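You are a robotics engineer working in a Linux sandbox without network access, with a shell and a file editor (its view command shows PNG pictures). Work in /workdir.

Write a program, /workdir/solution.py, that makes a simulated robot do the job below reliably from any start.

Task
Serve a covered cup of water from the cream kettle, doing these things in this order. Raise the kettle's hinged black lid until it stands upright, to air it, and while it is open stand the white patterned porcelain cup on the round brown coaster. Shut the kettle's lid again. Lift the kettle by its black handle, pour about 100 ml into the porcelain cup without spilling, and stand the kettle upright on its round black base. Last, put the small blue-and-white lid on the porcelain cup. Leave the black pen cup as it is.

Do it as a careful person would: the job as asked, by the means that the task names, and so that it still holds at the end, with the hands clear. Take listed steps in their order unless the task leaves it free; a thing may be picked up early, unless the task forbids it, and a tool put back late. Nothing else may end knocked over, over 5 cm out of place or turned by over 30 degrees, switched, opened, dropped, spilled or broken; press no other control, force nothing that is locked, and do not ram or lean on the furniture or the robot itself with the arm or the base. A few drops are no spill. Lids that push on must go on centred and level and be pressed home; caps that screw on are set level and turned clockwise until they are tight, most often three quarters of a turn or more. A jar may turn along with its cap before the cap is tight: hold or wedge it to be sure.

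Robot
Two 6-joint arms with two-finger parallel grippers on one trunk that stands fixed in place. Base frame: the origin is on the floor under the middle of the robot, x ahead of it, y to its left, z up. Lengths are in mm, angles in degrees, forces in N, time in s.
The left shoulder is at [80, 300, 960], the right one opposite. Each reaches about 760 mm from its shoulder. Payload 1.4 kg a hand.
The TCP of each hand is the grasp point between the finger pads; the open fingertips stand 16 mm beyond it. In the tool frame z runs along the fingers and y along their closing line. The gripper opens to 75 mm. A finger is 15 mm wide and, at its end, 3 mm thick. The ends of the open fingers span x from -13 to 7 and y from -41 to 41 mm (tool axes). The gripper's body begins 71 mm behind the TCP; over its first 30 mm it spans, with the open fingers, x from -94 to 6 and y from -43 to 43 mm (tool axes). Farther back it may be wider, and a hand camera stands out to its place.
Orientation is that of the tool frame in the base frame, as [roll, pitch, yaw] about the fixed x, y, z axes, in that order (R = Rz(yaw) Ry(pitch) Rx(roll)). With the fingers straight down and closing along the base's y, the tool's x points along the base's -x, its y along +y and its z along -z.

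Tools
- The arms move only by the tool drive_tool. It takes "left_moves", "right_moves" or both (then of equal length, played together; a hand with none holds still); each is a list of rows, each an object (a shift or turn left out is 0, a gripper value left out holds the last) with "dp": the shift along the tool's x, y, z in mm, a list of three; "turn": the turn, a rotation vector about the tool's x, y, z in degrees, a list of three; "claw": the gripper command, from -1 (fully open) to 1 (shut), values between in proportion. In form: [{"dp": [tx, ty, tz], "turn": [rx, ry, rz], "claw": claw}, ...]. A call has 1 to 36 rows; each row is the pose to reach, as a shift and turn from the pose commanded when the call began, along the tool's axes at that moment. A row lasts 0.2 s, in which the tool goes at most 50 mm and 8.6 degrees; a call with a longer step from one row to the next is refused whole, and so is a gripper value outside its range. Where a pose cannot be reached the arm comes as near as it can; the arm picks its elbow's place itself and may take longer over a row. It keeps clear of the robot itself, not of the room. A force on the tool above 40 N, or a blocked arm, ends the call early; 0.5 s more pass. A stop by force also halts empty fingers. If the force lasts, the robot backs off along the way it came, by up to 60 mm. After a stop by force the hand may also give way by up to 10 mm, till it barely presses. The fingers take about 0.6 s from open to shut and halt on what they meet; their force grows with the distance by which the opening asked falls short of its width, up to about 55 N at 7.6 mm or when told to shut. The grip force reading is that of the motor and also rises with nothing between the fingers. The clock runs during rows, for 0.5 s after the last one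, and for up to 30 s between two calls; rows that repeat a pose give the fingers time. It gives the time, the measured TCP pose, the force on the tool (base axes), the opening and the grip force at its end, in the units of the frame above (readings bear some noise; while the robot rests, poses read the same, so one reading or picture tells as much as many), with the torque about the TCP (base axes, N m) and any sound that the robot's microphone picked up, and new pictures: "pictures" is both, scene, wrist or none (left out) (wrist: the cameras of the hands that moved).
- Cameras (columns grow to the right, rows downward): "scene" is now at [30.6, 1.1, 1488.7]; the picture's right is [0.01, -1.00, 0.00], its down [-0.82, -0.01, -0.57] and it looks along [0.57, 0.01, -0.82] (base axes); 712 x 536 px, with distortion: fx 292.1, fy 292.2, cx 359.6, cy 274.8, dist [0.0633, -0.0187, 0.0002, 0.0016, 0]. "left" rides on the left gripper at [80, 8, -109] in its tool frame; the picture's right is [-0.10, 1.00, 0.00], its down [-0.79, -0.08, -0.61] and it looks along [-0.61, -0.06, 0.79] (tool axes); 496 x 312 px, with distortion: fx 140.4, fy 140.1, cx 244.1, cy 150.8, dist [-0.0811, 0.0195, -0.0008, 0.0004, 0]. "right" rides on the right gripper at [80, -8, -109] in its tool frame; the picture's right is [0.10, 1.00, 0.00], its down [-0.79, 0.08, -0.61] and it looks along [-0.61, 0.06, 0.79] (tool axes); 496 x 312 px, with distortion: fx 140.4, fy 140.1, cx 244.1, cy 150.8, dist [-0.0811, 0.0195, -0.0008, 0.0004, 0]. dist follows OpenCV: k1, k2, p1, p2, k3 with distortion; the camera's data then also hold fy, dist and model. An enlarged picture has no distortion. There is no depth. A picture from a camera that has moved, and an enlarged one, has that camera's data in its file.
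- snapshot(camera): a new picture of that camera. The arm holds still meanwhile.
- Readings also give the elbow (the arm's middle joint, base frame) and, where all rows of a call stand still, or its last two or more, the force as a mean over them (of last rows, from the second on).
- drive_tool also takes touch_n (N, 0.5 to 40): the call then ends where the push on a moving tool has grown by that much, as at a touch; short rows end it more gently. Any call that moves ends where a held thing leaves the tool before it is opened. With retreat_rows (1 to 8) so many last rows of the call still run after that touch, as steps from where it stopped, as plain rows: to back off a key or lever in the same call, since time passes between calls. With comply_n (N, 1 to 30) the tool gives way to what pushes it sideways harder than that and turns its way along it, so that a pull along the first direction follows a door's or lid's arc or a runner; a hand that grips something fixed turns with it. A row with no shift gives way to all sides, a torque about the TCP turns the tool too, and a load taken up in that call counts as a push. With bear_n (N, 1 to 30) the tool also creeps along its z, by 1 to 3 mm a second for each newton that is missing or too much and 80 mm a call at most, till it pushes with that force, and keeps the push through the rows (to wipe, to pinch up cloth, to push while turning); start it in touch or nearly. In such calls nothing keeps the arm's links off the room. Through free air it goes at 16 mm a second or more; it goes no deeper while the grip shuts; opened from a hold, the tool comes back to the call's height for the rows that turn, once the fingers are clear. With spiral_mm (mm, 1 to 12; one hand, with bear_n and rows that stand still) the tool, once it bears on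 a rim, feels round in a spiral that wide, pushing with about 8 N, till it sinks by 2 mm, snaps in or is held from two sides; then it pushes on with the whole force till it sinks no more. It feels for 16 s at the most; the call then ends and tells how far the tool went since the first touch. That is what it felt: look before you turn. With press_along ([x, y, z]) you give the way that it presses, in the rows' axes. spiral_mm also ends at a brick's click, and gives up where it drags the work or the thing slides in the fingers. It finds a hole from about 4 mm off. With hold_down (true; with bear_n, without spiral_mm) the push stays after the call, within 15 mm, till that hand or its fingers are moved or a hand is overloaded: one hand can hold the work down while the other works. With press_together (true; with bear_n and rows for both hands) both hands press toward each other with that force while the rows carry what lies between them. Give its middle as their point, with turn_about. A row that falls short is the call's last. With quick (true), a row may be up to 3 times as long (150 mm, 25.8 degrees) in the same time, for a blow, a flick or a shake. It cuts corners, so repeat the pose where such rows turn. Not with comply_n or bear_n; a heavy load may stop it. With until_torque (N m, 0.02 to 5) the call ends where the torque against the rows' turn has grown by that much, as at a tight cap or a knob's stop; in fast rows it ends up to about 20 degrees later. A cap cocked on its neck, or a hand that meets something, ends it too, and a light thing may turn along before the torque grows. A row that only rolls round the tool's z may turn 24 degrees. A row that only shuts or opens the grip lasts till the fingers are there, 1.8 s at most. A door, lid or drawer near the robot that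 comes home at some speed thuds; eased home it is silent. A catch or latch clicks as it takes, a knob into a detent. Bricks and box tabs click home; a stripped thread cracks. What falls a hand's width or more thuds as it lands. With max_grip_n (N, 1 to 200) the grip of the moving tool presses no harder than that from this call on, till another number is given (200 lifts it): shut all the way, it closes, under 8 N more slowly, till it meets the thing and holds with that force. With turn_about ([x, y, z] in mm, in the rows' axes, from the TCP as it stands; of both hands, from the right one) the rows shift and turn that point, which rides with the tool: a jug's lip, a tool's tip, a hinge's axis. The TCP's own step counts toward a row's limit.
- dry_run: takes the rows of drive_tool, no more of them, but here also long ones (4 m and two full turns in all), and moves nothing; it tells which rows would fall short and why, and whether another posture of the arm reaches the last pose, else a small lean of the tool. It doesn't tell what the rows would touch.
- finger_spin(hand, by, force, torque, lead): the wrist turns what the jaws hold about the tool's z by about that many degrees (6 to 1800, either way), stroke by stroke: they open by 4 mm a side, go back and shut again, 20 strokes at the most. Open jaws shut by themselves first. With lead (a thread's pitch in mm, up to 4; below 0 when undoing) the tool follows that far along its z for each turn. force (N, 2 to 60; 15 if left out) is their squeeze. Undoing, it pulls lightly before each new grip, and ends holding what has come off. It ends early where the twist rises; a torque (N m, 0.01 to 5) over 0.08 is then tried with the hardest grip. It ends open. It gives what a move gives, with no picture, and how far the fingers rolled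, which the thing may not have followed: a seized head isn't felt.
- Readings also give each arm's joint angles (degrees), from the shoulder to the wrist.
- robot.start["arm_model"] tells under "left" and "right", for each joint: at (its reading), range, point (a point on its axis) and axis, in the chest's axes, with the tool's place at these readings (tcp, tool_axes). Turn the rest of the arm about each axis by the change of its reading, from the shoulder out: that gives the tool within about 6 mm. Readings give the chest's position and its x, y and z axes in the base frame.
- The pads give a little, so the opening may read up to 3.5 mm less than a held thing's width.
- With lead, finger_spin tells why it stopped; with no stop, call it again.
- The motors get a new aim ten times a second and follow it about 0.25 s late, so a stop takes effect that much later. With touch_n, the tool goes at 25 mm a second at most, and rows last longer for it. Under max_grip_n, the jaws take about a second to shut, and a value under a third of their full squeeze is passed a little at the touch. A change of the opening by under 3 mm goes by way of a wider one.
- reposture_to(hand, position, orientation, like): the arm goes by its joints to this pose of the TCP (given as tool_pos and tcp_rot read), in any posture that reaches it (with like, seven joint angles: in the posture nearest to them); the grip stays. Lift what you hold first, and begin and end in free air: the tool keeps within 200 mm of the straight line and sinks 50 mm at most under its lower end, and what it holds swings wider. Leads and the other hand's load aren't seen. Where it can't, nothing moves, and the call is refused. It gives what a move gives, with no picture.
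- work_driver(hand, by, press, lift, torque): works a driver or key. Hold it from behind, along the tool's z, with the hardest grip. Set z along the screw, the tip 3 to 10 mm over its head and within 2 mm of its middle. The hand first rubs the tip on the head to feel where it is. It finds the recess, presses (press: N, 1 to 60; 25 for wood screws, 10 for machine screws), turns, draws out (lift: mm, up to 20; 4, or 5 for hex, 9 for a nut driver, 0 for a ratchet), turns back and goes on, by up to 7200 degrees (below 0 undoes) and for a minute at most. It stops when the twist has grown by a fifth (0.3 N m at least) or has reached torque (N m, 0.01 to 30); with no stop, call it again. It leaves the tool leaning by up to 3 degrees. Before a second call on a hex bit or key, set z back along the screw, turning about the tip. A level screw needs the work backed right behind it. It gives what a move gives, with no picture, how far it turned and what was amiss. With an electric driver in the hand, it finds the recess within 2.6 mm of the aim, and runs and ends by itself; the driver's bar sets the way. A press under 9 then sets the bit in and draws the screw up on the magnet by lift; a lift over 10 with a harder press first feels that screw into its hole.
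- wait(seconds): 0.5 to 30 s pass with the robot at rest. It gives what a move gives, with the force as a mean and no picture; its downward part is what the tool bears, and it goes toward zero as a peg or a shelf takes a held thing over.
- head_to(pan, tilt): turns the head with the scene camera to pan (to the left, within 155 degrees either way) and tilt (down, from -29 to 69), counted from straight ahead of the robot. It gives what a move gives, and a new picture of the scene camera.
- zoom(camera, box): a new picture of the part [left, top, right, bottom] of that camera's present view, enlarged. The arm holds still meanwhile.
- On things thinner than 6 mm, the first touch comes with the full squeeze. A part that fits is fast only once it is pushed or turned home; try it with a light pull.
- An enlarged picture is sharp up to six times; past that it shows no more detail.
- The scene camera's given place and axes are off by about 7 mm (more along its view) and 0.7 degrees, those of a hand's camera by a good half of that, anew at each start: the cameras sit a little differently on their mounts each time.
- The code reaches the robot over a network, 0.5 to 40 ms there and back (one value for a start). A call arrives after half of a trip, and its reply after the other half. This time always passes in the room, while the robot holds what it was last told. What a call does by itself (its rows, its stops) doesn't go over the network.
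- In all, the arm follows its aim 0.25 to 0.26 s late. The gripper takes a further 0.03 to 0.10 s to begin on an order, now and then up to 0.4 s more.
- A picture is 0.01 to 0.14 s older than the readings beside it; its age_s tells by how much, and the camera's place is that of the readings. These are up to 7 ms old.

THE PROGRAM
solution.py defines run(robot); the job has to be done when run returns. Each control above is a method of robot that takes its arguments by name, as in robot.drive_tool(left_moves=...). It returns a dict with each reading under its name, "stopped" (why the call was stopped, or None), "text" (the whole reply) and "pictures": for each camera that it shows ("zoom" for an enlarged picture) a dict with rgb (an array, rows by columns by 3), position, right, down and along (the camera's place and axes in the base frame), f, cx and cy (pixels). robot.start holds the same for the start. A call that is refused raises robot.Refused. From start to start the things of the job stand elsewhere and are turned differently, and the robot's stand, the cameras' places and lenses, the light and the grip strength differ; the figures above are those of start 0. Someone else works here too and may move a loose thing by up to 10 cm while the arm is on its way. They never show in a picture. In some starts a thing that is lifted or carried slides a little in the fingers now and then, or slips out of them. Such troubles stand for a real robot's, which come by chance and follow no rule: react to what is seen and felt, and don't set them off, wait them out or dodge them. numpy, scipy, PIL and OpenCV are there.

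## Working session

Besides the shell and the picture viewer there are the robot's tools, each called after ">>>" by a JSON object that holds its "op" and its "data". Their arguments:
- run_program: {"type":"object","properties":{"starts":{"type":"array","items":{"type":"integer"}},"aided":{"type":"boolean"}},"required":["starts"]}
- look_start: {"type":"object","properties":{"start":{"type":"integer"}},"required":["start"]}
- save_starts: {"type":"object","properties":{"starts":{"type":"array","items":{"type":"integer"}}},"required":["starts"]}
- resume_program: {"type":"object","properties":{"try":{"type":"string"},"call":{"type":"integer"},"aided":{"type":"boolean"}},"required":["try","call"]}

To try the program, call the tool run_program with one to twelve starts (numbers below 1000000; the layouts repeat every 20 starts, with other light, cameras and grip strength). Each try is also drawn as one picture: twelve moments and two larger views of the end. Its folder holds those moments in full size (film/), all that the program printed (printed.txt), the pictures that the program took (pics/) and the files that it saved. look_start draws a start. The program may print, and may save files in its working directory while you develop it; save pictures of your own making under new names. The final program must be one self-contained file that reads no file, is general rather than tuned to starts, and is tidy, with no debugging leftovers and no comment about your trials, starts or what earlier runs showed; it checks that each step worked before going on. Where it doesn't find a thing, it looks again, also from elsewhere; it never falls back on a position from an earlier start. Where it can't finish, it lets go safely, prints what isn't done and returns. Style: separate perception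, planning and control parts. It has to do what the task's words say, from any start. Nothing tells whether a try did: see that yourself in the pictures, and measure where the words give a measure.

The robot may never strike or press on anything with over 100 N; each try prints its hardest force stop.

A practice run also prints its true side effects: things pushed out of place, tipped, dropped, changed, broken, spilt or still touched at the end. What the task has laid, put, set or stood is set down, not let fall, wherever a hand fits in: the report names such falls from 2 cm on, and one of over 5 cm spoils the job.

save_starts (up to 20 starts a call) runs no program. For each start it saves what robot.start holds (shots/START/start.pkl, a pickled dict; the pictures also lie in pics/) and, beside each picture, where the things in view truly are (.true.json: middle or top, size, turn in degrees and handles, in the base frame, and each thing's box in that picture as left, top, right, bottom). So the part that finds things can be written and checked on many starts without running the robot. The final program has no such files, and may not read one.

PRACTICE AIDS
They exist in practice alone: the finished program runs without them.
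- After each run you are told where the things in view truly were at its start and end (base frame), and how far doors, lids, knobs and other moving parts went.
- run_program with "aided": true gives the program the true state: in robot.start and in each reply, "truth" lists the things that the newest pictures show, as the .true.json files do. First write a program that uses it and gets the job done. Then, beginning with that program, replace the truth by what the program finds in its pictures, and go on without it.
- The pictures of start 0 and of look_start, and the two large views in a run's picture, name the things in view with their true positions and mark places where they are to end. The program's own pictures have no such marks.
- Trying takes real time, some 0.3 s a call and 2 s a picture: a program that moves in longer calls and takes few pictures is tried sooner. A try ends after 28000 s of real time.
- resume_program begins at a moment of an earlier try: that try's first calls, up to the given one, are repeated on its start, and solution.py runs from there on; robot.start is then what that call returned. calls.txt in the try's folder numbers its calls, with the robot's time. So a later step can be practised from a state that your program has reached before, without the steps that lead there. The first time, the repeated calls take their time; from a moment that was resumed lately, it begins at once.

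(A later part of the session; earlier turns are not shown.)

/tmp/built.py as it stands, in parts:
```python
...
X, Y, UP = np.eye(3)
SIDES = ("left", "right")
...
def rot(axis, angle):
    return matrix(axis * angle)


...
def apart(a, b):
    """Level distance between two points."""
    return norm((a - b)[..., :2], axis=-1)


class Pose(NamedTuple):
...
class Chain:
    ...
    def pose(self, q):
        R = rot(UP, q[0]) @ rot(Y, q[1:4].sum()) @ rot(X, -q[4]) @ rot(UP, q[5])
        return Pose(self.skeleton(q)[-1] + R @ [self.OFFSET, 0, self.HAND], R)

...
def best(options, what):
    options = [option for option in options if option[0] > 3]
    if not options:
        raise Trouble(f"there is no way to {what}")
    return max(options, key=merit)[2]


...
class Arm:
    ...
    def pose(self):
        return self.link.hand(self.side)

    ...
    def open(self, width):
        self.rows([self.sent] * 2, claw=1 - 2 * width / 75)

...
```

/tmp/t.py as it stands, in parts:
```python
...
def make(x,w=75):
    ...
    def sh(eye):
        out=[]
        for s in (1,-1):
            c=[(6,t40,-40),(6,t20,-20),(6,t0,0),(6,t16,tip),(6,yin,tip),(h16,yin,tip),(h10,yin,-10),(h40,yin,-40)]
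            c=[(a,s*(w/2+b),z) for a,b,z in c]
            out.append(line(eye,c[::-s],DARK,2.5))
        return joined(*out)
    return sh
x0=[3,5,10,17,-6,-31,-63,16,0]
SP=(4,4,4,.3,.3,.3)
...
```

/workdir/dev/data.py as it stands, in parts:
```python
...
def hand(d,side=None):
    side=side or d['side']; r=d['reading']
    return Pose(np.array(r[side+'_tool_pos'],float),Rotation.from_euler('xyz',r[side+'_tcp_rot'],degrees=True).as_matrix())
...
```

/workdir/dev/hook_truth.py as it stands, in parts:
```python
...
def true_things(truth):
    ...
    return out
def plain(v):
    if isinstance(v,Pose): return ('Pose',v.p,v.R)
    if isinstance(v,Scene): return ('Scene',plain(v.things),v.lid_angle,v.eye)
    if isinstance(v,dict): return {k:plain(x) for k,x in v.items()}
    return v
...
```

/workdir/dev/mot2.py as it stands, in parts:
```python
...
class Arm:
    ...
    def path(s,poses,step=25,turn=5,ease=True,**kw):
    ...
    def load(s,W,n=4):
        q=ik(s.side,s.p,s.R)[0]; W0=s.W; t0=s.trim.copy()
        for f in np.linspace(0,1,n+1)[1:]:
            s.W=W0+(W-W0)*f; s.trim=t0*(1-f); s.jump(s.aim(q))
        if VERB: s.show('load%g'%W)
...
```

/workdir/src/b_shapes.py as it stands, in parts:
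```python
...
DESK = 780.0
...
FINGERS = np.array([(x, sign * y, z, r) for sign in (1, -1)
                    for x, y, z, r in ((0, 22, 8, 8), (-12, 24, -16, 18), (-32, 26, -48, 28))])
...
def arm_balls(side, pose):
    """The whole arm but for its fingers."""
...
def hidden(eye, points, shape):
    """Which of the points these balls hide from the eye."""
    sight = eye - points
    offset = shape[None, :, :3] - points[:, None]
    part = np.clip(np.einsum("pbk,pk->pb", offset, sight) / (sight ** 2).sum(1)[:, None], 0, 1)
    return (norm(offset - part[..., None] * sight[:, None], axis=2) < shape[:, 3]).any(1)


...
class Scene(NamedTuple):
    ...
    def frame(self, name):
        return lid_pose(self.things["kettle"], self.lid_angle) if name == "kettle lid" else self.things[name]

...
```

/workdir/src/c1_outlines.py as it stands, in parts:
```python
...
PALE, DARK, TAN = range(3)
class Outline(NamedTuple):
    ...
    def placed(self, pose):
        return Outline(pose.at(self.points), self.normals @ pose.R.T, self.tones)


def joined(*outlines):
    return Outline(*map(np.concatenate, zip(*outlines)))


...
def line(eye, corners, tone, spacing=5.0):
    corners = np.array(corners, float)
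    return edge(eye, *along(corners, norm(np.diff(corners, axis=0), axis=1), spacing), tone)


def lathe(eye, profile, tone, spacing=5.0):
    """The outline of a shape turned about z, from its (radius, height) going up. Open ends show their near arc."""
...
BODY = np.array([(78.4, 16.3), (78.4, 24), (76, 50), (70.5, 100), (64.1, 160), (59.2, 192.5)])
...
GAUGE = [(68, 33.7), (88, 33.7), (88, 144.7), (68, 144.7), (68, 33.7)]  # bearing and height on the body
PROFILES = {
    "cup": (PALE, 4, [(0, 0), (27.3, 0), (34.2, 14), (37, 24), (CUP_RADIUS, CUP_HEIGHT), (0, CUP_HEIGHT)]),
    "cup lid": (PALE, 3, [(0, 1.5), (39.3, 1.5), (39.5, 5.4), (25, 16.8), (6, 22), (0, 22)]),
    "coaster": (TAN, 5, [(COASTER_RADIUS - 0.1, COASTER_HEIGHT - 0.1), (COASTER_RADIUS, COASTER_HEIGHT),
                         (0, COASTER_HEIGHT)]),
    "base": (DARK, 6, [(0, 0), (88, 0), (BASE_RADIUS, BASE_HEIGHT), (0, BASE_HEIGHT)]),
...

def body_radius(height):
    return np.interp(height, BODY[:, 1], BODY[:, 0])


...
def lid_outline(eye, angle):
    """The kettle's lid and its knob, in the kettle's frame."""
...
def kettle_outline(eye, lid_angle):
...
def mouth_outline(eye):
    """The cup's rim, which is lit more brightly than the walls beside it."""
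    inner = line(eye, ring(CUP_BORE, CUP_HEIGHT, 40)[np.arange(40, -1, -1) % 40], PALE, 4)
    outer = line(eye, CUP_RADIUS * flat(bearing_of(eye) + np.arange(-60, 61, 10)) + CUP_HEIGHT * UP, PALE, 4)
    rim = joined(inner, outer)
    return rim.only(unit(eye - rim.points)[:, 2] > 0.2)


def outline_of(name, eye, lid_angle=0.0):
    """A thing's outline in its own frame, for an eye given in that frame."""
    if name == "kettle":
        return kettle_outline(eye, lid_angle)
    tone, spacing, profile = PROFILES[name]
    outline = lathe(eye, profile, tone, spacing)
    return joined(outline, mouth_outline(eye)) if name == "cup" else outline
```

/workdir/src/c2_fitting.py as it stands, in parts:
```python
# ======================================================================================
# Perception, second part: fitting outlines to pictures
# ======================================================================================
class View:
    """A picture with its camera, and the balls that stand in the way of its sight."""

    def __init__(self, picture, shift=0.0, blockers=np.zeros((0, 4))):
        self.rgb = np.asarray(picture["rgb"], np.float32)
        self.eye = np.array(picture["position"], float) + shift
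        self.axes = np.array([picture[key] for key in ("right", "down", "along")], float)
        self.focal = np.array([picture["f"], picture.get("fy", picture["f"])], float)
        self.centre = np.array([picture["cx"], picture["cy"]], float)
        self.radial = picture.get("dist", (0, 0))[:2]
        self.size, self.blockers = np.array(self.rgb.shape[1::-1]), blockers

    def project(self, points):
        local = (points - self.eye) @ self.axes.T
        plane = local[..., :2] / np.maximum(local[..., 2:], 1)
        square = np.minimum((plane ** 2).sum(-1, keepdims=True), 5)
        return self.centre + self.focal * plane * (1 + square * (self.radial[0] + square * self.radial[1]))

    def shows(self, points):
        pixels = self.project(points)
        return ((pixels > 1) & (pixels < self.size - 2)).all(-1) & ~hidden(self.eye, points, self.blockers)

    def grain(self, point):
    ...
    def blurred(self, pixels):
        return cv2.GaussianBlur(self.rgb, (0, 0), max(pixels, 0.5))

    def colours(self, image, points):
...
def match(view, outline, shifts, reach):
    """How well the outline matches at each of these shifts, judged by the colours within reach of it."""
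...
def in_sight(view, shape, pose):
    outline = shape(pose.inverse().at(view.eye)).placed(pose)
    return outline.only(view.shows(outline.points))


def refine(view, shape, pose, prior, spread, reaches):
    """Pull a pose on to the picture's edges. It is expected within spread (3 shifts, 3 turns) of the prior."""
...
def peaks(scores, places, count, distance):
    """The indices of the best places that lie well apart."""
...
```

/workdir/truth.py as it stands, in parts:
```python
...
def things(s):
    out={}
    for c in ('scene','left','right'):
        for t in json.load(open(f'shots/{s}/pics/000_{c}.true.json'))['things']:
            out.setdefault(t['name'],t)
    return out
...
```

View /workdir/pics/m.png

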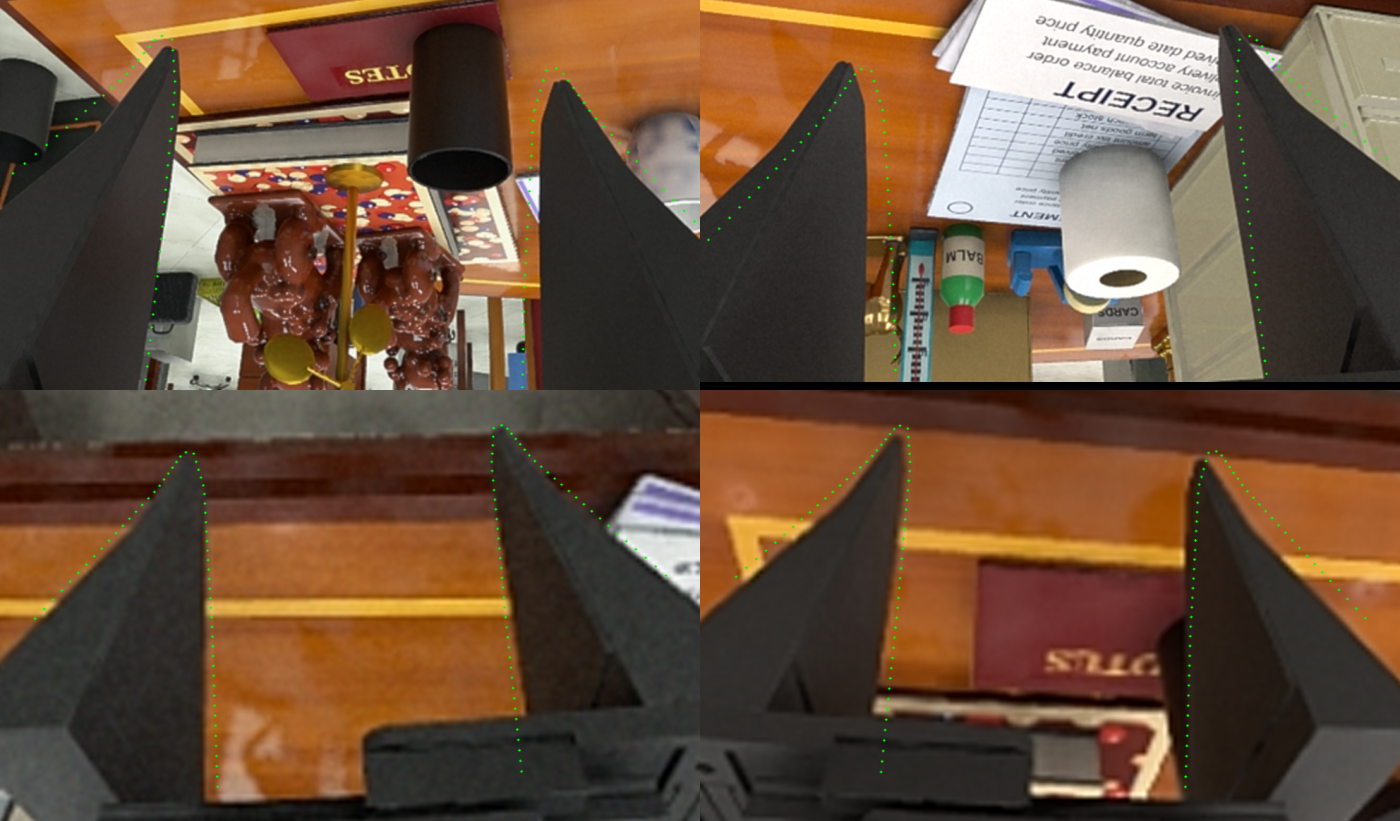

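```bash
cd /workdir && sed -i 's/c\[::-s\]/c[::s]/; s/(6,t40,-40)/(6,t40,-32)/; s/(h40,yin,-40)/(h40,yin,-28)/; s/x0=\[3,5,10,17,-6,-31,-63,16,0\]/x0=[3,5,10,14,-6,-31,-50,16,0]/' /tmp/t.py && python3 /tmp/t.py | cut -c1-260 | grep -v "^[43] med"
```

```text
[0.6 0.3 0.8 0.6 0.3 0.4 0.7 0.7 0.8 0.7 0.8 0.7 0.6 0.5 0.5 0.5 0.4 0.4 0.6 0.5 0.8 0.6 0.4 0.5 0.8 0.6 0.6 0.3 0.5 0.3 0.7 0.8 0.6 0.6 0.7 0.7 0.6 0.5 0.6 0.6 0.8 0.5]
2 median [0.12, 0.14, 0.16, 0.11, 0.17, 0.15, 0.12, 0.17, 0.11, 0.11, 0.13, 0.13, 0.1, 0.14, 0.12, 0.24, 0.21, 0.18, 0.1, 0.12, 0.13, 0.15, 0.29, 0.19, 0.12, 0.11, 0.11, 0.23, 0.26, 0.11, 0.2, 0.09, 0.25, 0.15, 0.12, 0.12, 0.11, 0.1, 0.13, 0.22, 0.17, 0.13]
2 median [0.11, 0.15, 0.15, 0.12, 0.16, 0.18, 0.11, 0.19, 0.12, 0.11, 0.13, 0.13, 0.11, 0.13, 0.14, 0.22, 0.2, 0.18, 0.1, 0.12, 0.12, 0.18, 0.16, 0.25, 0.12, 0.11, 0.12, 0.2, 0.24, 0.13, 0.19, 0.11, 0.24, 0.15, 0.15, 0.12, 0.11, 0.11, 0.13, 0.21, 0.16, 0.14]
[  2.7   4.7   9.8  15.6  -5.8 -23.8 -35.   13.7  -0.1]
mean [-0.4  0.2  1.1] [ 1.2 -0.6 -0.9] sd [2.9 2.1 3.1] [[ 2.  -2.1  2. ]
 [-1.6  1.7 -3.4]]
```

View /workdir/pics/m.png

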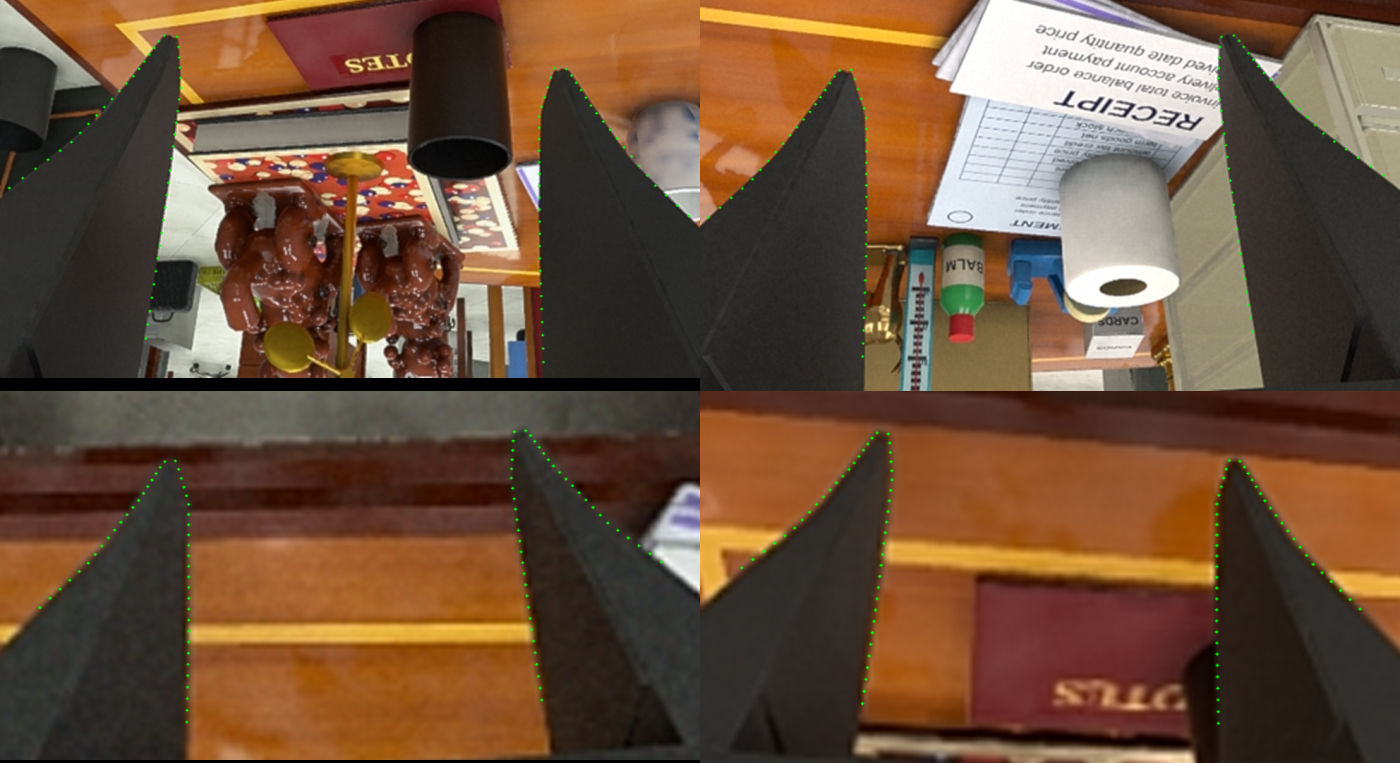

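```bash
cd /workdir && python3 - <<'E'
s=open('src/c1_outlines.py').read()
s=s.replace('''PROFILES = {
''','''PROFILES = {
    "kettle": (PALE, 9, BODY),
''')
s=s.replace('''def body_radius''','''FINGER_EDGE = np.array([(6, 15.6, -32), (6, 9.8, -20), (6, 4.7, 0), (6, 2.7, 13.7), (6, 0, 13.7),
                        (-5.8, 0, 13.7), (-23.8, 0, -10), (-35, 0, -28)])


def fingers_outline(eye, width):
    finger = FINGER_EDGE + width / 2 * Y
    return joined(line(eye, finger, DARK, 2.5), line(eye, finger[::-1] * (1, -1, 1), DARK, 2.5))


def finger_balls(width):
    """The fingers, closely filled, to tell what they hide."""
    filling = ((1, 1.5, 10, 5), (0, 3, -1, 6), (-2, 5, -14, 9), (-5, 8, -30, 13), (-8, 12, -52, 20),
               (-12, 1, 2, 4), (-20, 3, -12, 6), (-30, 6, -30, 9))
    return np.array([(x, side * (y + width / 2), z, radius) for x, y, z, radius in filling for side in (1, -1)])


def body_radius''').replace('''}


FINGER_EDGE''','''}
FINGER_EDGE''')
s=s.replace('''def outline_of(name, eye, lid_angle=0.0):
    """A thing's outline in its own frame, for an eye given in that frame."""
    if name == "kettle":
        return kettle_outline(eye, lid_angle)
    tone, spacing, profile = PROFILES[name]
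    outline = lathe(eye, profile, tone, spacing)
    return joined(outline, mouth_outline(eye)) if name == "cup" else outline
''','''def round_outline(eye, name):
    tone, spacing, profile = PROFILES[name]
    return lathe(eye, profile, tone, spacing)


def shape_of(name, lid_angle=0.0):
    """A function that gives a thing's outline in its own frame, for an eye given in that frame."""
    if name == "kettle":
        return lambda eye: kettle_outline(eye, lid_angle)
    if name == "cup":
        return lambda eye: joined(round_outline(eye, name), mouth_outline(eye))
    return lambda eye: round_outline(eye, name)
''')
open('src/c1_outlines.py','w').write(s)

s=open('src/c2_fitting.py').read()
s=s.replace('''    """A picture with its camera, and the balls that stand in the way of its sight."""

    def __init__(self, picture, shift=0.0, blockers=np.zeros((0, 4))):
        self.rgb = np.asarray(picture["rgb"], np.float32)
        self.eye = np.array(picture["position"], float) + shift
''','''    """A picture with its camera, and the balls that stand in the way of its sight."""

    def __init__(self, picture, shift=0.0):
        self.rgb = np.asarray(picture["rgb"], np.float32)
        self.eye = np.array(picture["position"], float) + shift
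''').replace('''self.size, self.blockers = np.array(self.rgb.shape[1::-1]), blockers''','''self.size, self.blockers, self.blurs = np.array(self.rgb.shape[1::-1]), np.zeros((0, 4)), {}''')
s=s.replace('''        return cv2.GaussianBlur(self.rgb, (0, 0), max(pixels, 0.5))
''','''        level = round(2 * np.log2(np.clip(pixels, 0.5, 16)))
        if level not in self.blurs:
            self.blurs[level] = cv2.GaussianBlur(self.rgb, (0, 0), 2 ** (level / 2))
        return self.blurs[level]
''')
s=s.rstrip()+'''


def scan_desk(view, name, count):
    """The places on the desk where a thing's outline matches best."""
    marks = np.arange(-50, 50, 5.0)
    shifts = np.array(list(product(marks, marks, [0])))
    places, scores = [], []
    for x, y in product(range(330, 950, 100), range(-650, 651, 100)):
        cell = np.array([x, y, DESK])
        outline = round_outline(view.eye - cell, name).placed(Pose(cell))
        if view.frames(cell):
            places.append(cell + shifts)
            scores.append(match(view, outline, shifts, 4))
    places, scores = np.vstack(places), np.concatenate(scores)
    return places[peaks(scores, places, count, 30)]


def best_bearing(view, place):
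    """The pose of the kettle at this place, by where its handle shows."""
    poses = [Pose(place, rot(UP, bearing)) for bearing in range(0, 360, 6)]
    return max(poses, key=lambda pose: match(view, in_sight(view, shape_of("kettle"), pose), np.zeros((1, 3)), 4)[0])


def best_lid_angle(view, kettle):
    def score(angle):
        outline = in_sight(view, lambda eye: lid_outline(eye, angle), kettle)
        return match(view, outline, np.zeros((1, 3)), 1.5)[0]
    return float(max(range(0, 87), key=score))


'''
s=s.replace('''    def shows(self, points):
        pixels = self.project(points)
        return ((pixels > 1) & (pixels < self.size - 2)).all(-1) & ~hidden(self.eye, points, self.blockers)
''','''    def frames(self, points):
        pixels = self.project(points)
        return ((pixels > 1) & (pixels < self.size - 2)).all(-1)

    def shows(self, points):
        return self.frames(points) & ~hidden(self.eye, points, self.blockers)
''')
open('src/c2_fitting.py','w').write(s)
E
cat > /tmp/t.py <<'E'
exec(open('/workdir/dev/data.py').read())
import time
sys.path.insert(0,'/workdir'); from truth import things
exec(open('/workdir/dev/hook_truth.py').read().split('def plain')[0])
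for s in range(20):
    st=pickle.load(open('/workdir/shots/%d/start.pkl'%s,'rb')); v=View(st['pictures']['scene']); T=true_things(things(s).values()); out=[]; t=time.time()
    rd={'reading':st}
    v.blockers=np.vstack([np.vstack([arm_balls(sd,hand(rd,sd)),placed(hand(rd,sd),FINGERS)]) for sd in SIDES])
    for n in ('kettle','cup','cup lid','coaster','base','pen cup'):
        P=scan_desk(v,n,6)
        fits=[]
        for p in P:
            g=best_bearing(v,p) if n=='kettle' else Pose(p)
            fits.append(refine(v,shape_of(n),g,g,(20,20,8,.7,.7,8 if n=='kettle' else .01),(8,5,4,3)))
        ok=[n in T and apart(f.pose.p,T[n].p)<35 for f in fits]
        tr=[f.score for f,o in zip(fits,ok) if o]; fa=[f.score for f,o in zip(fits,ok) if not o and f.count>30]
        out.append('%s #%s %.2f/%.2f'%(n,ok.index(True) if any(ok) else '-',max(tr,default=0),max(fa,default=0)))
    print(s,' | '.join(out),'%.1fs'%(time.time()-t),flush=True)
E
python3 /tmp/t.py
```

```text
0 kettle #0 0.72/0.42 | cup #0 0.62/0.45 | cup lid #0 0.95/0.64 | coaster #0 0.89/0.71 | base #0 0.86/0.41 | pen cup #4 0.00/0.46 7.8s
1 kettle #0 0.75/0.36 | cup #0 0.71/0.41 | cup lid #0 0.96/0.55 | coaster #0 0.96/0.66 | base #0 0.86/0.50 | pen cup #- 0.00/0.44 6.8s
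2 kettle #0 0.72/0.23 | cup #0 0.72/0.45 | cup lid #0 0.89/0.66 | coaster #0 0.94/0.71 | base #0 0.89/0.72 | pen cup #- 0.00/0.50 6.8s
3 kettle #0 0.75/0.30 | cup #0 0.82/0.41 | cup lid #0 0.98/0.64 | coaster #0 0.97/0.62 | base #0 0.84/0.39 | pen cup #0 0.64/0.52 6.9s
4 kettle #0 0.75/0.32 | cup #0 0.76/0.40 | cup lid #0 0.98/0.71 | coaster #0 0.98/0.70 | base #0 0.90/0.54 | pen cup #- 0.00/0.57 7.0s
5 kettle #0 0.77/0.35 | cup #0 0.73/0.36 | cup lid #0 0.97/0.68 | coaster #0 0.96/0.66 | base #0 0.88/0.38 | pen cup #4 0.00/0.49 6.9s
6 kettle #0 0.72/0.33 | cup #0 0.74/0.51 | cup lid #0 0.97/0.66 | coaster #0 0.94/0.67 | base #0 0.87/0.42 | pen cup #0 0.77/0.50 6.8s
7 kettle #0 0.75/0.31 | cup #0 0.77/0.45 | cup lid #0 0.97/0.63 | coaster #0 0.85/0.52 | base #0 0.79/0.39 | pen cup #0 0.80/0.48 6.5s
8 kettle #0 0.76/0.24 | cup #0 0.78/0.36 | cup lid #0 0.98/0.72 | coaster #0 0.97/0.69 | base #0 0.97/0.40 | pen cup #0 0.59/0.50 6.9s
9 kettle #0 0.70/0.24 | cup #0 0.73/0.43 | cup lid #0 0.97/0.61 | coaster #0 0.96/0.59 | base #0 0.88/0.46 | pen cup #4 0.00/0.54 7.0s
10 kettle #0 0.76/0.30 | cup #0 0.79/0.37 | cup lid #0 0.98/0.68 | coaster #0 0.97/0.63 | base #0 0.90/0.51 | pen cup #- 0.00/0.43 7.2s
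11 kettle #0 0.76/0.31 | cup #0 0.71/0.49 | cup lid #0 0.98/0.69 | coaster #0 0.94/0.71 | base #0 0.90/0.42 | pen cup #- 0.00/0.48 7.1s
12 kettle #0 0.78/0.29 | cup #0 0.78/0.40 | cup lid #0 0.95/0.65 | coaster #0 0.95/0.71 | base #- 0.00/0.70 | pen cup #- 0.00/0.58 7.0s
13 kettle #0 0.76/0.28 | cup #0 0.77/0.41 | cup lid #0 0.81/0.73 | coaster #0 0.98/0.65 | base #0 0.90/0.45 | pen cup #- 0.00/0.45 6.8s
14 kettle #0 0.74/0.26 | cup #0 0.73/0.54 | cup lid #0 0.70/0.69 | coaster #0 0.92/0.66 | base #0 0.89/0.36 | pen cup #- 0.00/0.00 7.1s
15 kettle #0 0.75/0.28 | cup #- 0.00/0.42 | cup lid #0 0.87/0.55 | coaster #0 0.75/0.64 | base #0 0.80/0.43 | pen cup #0 0.76/0.38 6.9s
16 kettle #0 0.72/0.23 | cup #0 0.75/0.38 | cup lid #0 0.98/0.66 | coaster #0 0.97/0.67 | base #0 0.89/0.44 | pen cup #- 0.00/0.31 6.9s
17 kettle #0 0.70/0.25 | cup #0 0.77/0.34 | cup lid #0 0.96/0.71 | coaster #0 0.96/0.67 | base #0 0.87/0.46 | pen cup #0 0.72/0.00 7.0s
18 kettle #0 0.74/0.24 | cup #0 0.79/0.41 | cup lid #0 0.68/0.74 | coaster #0 0.96/0.68 | base #0 0.89/0.44 | pen cup #1 0.00/0.33 7.2s
19 kettle #0 0.76/0.33 | cup #0 0.78/0.43 | cup lid #0 0.98/0.68 | coaster #0 0.98/0.60 | base #0 0.90/0.38 | pen cup #- 0.00/0.43 7.3s
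```

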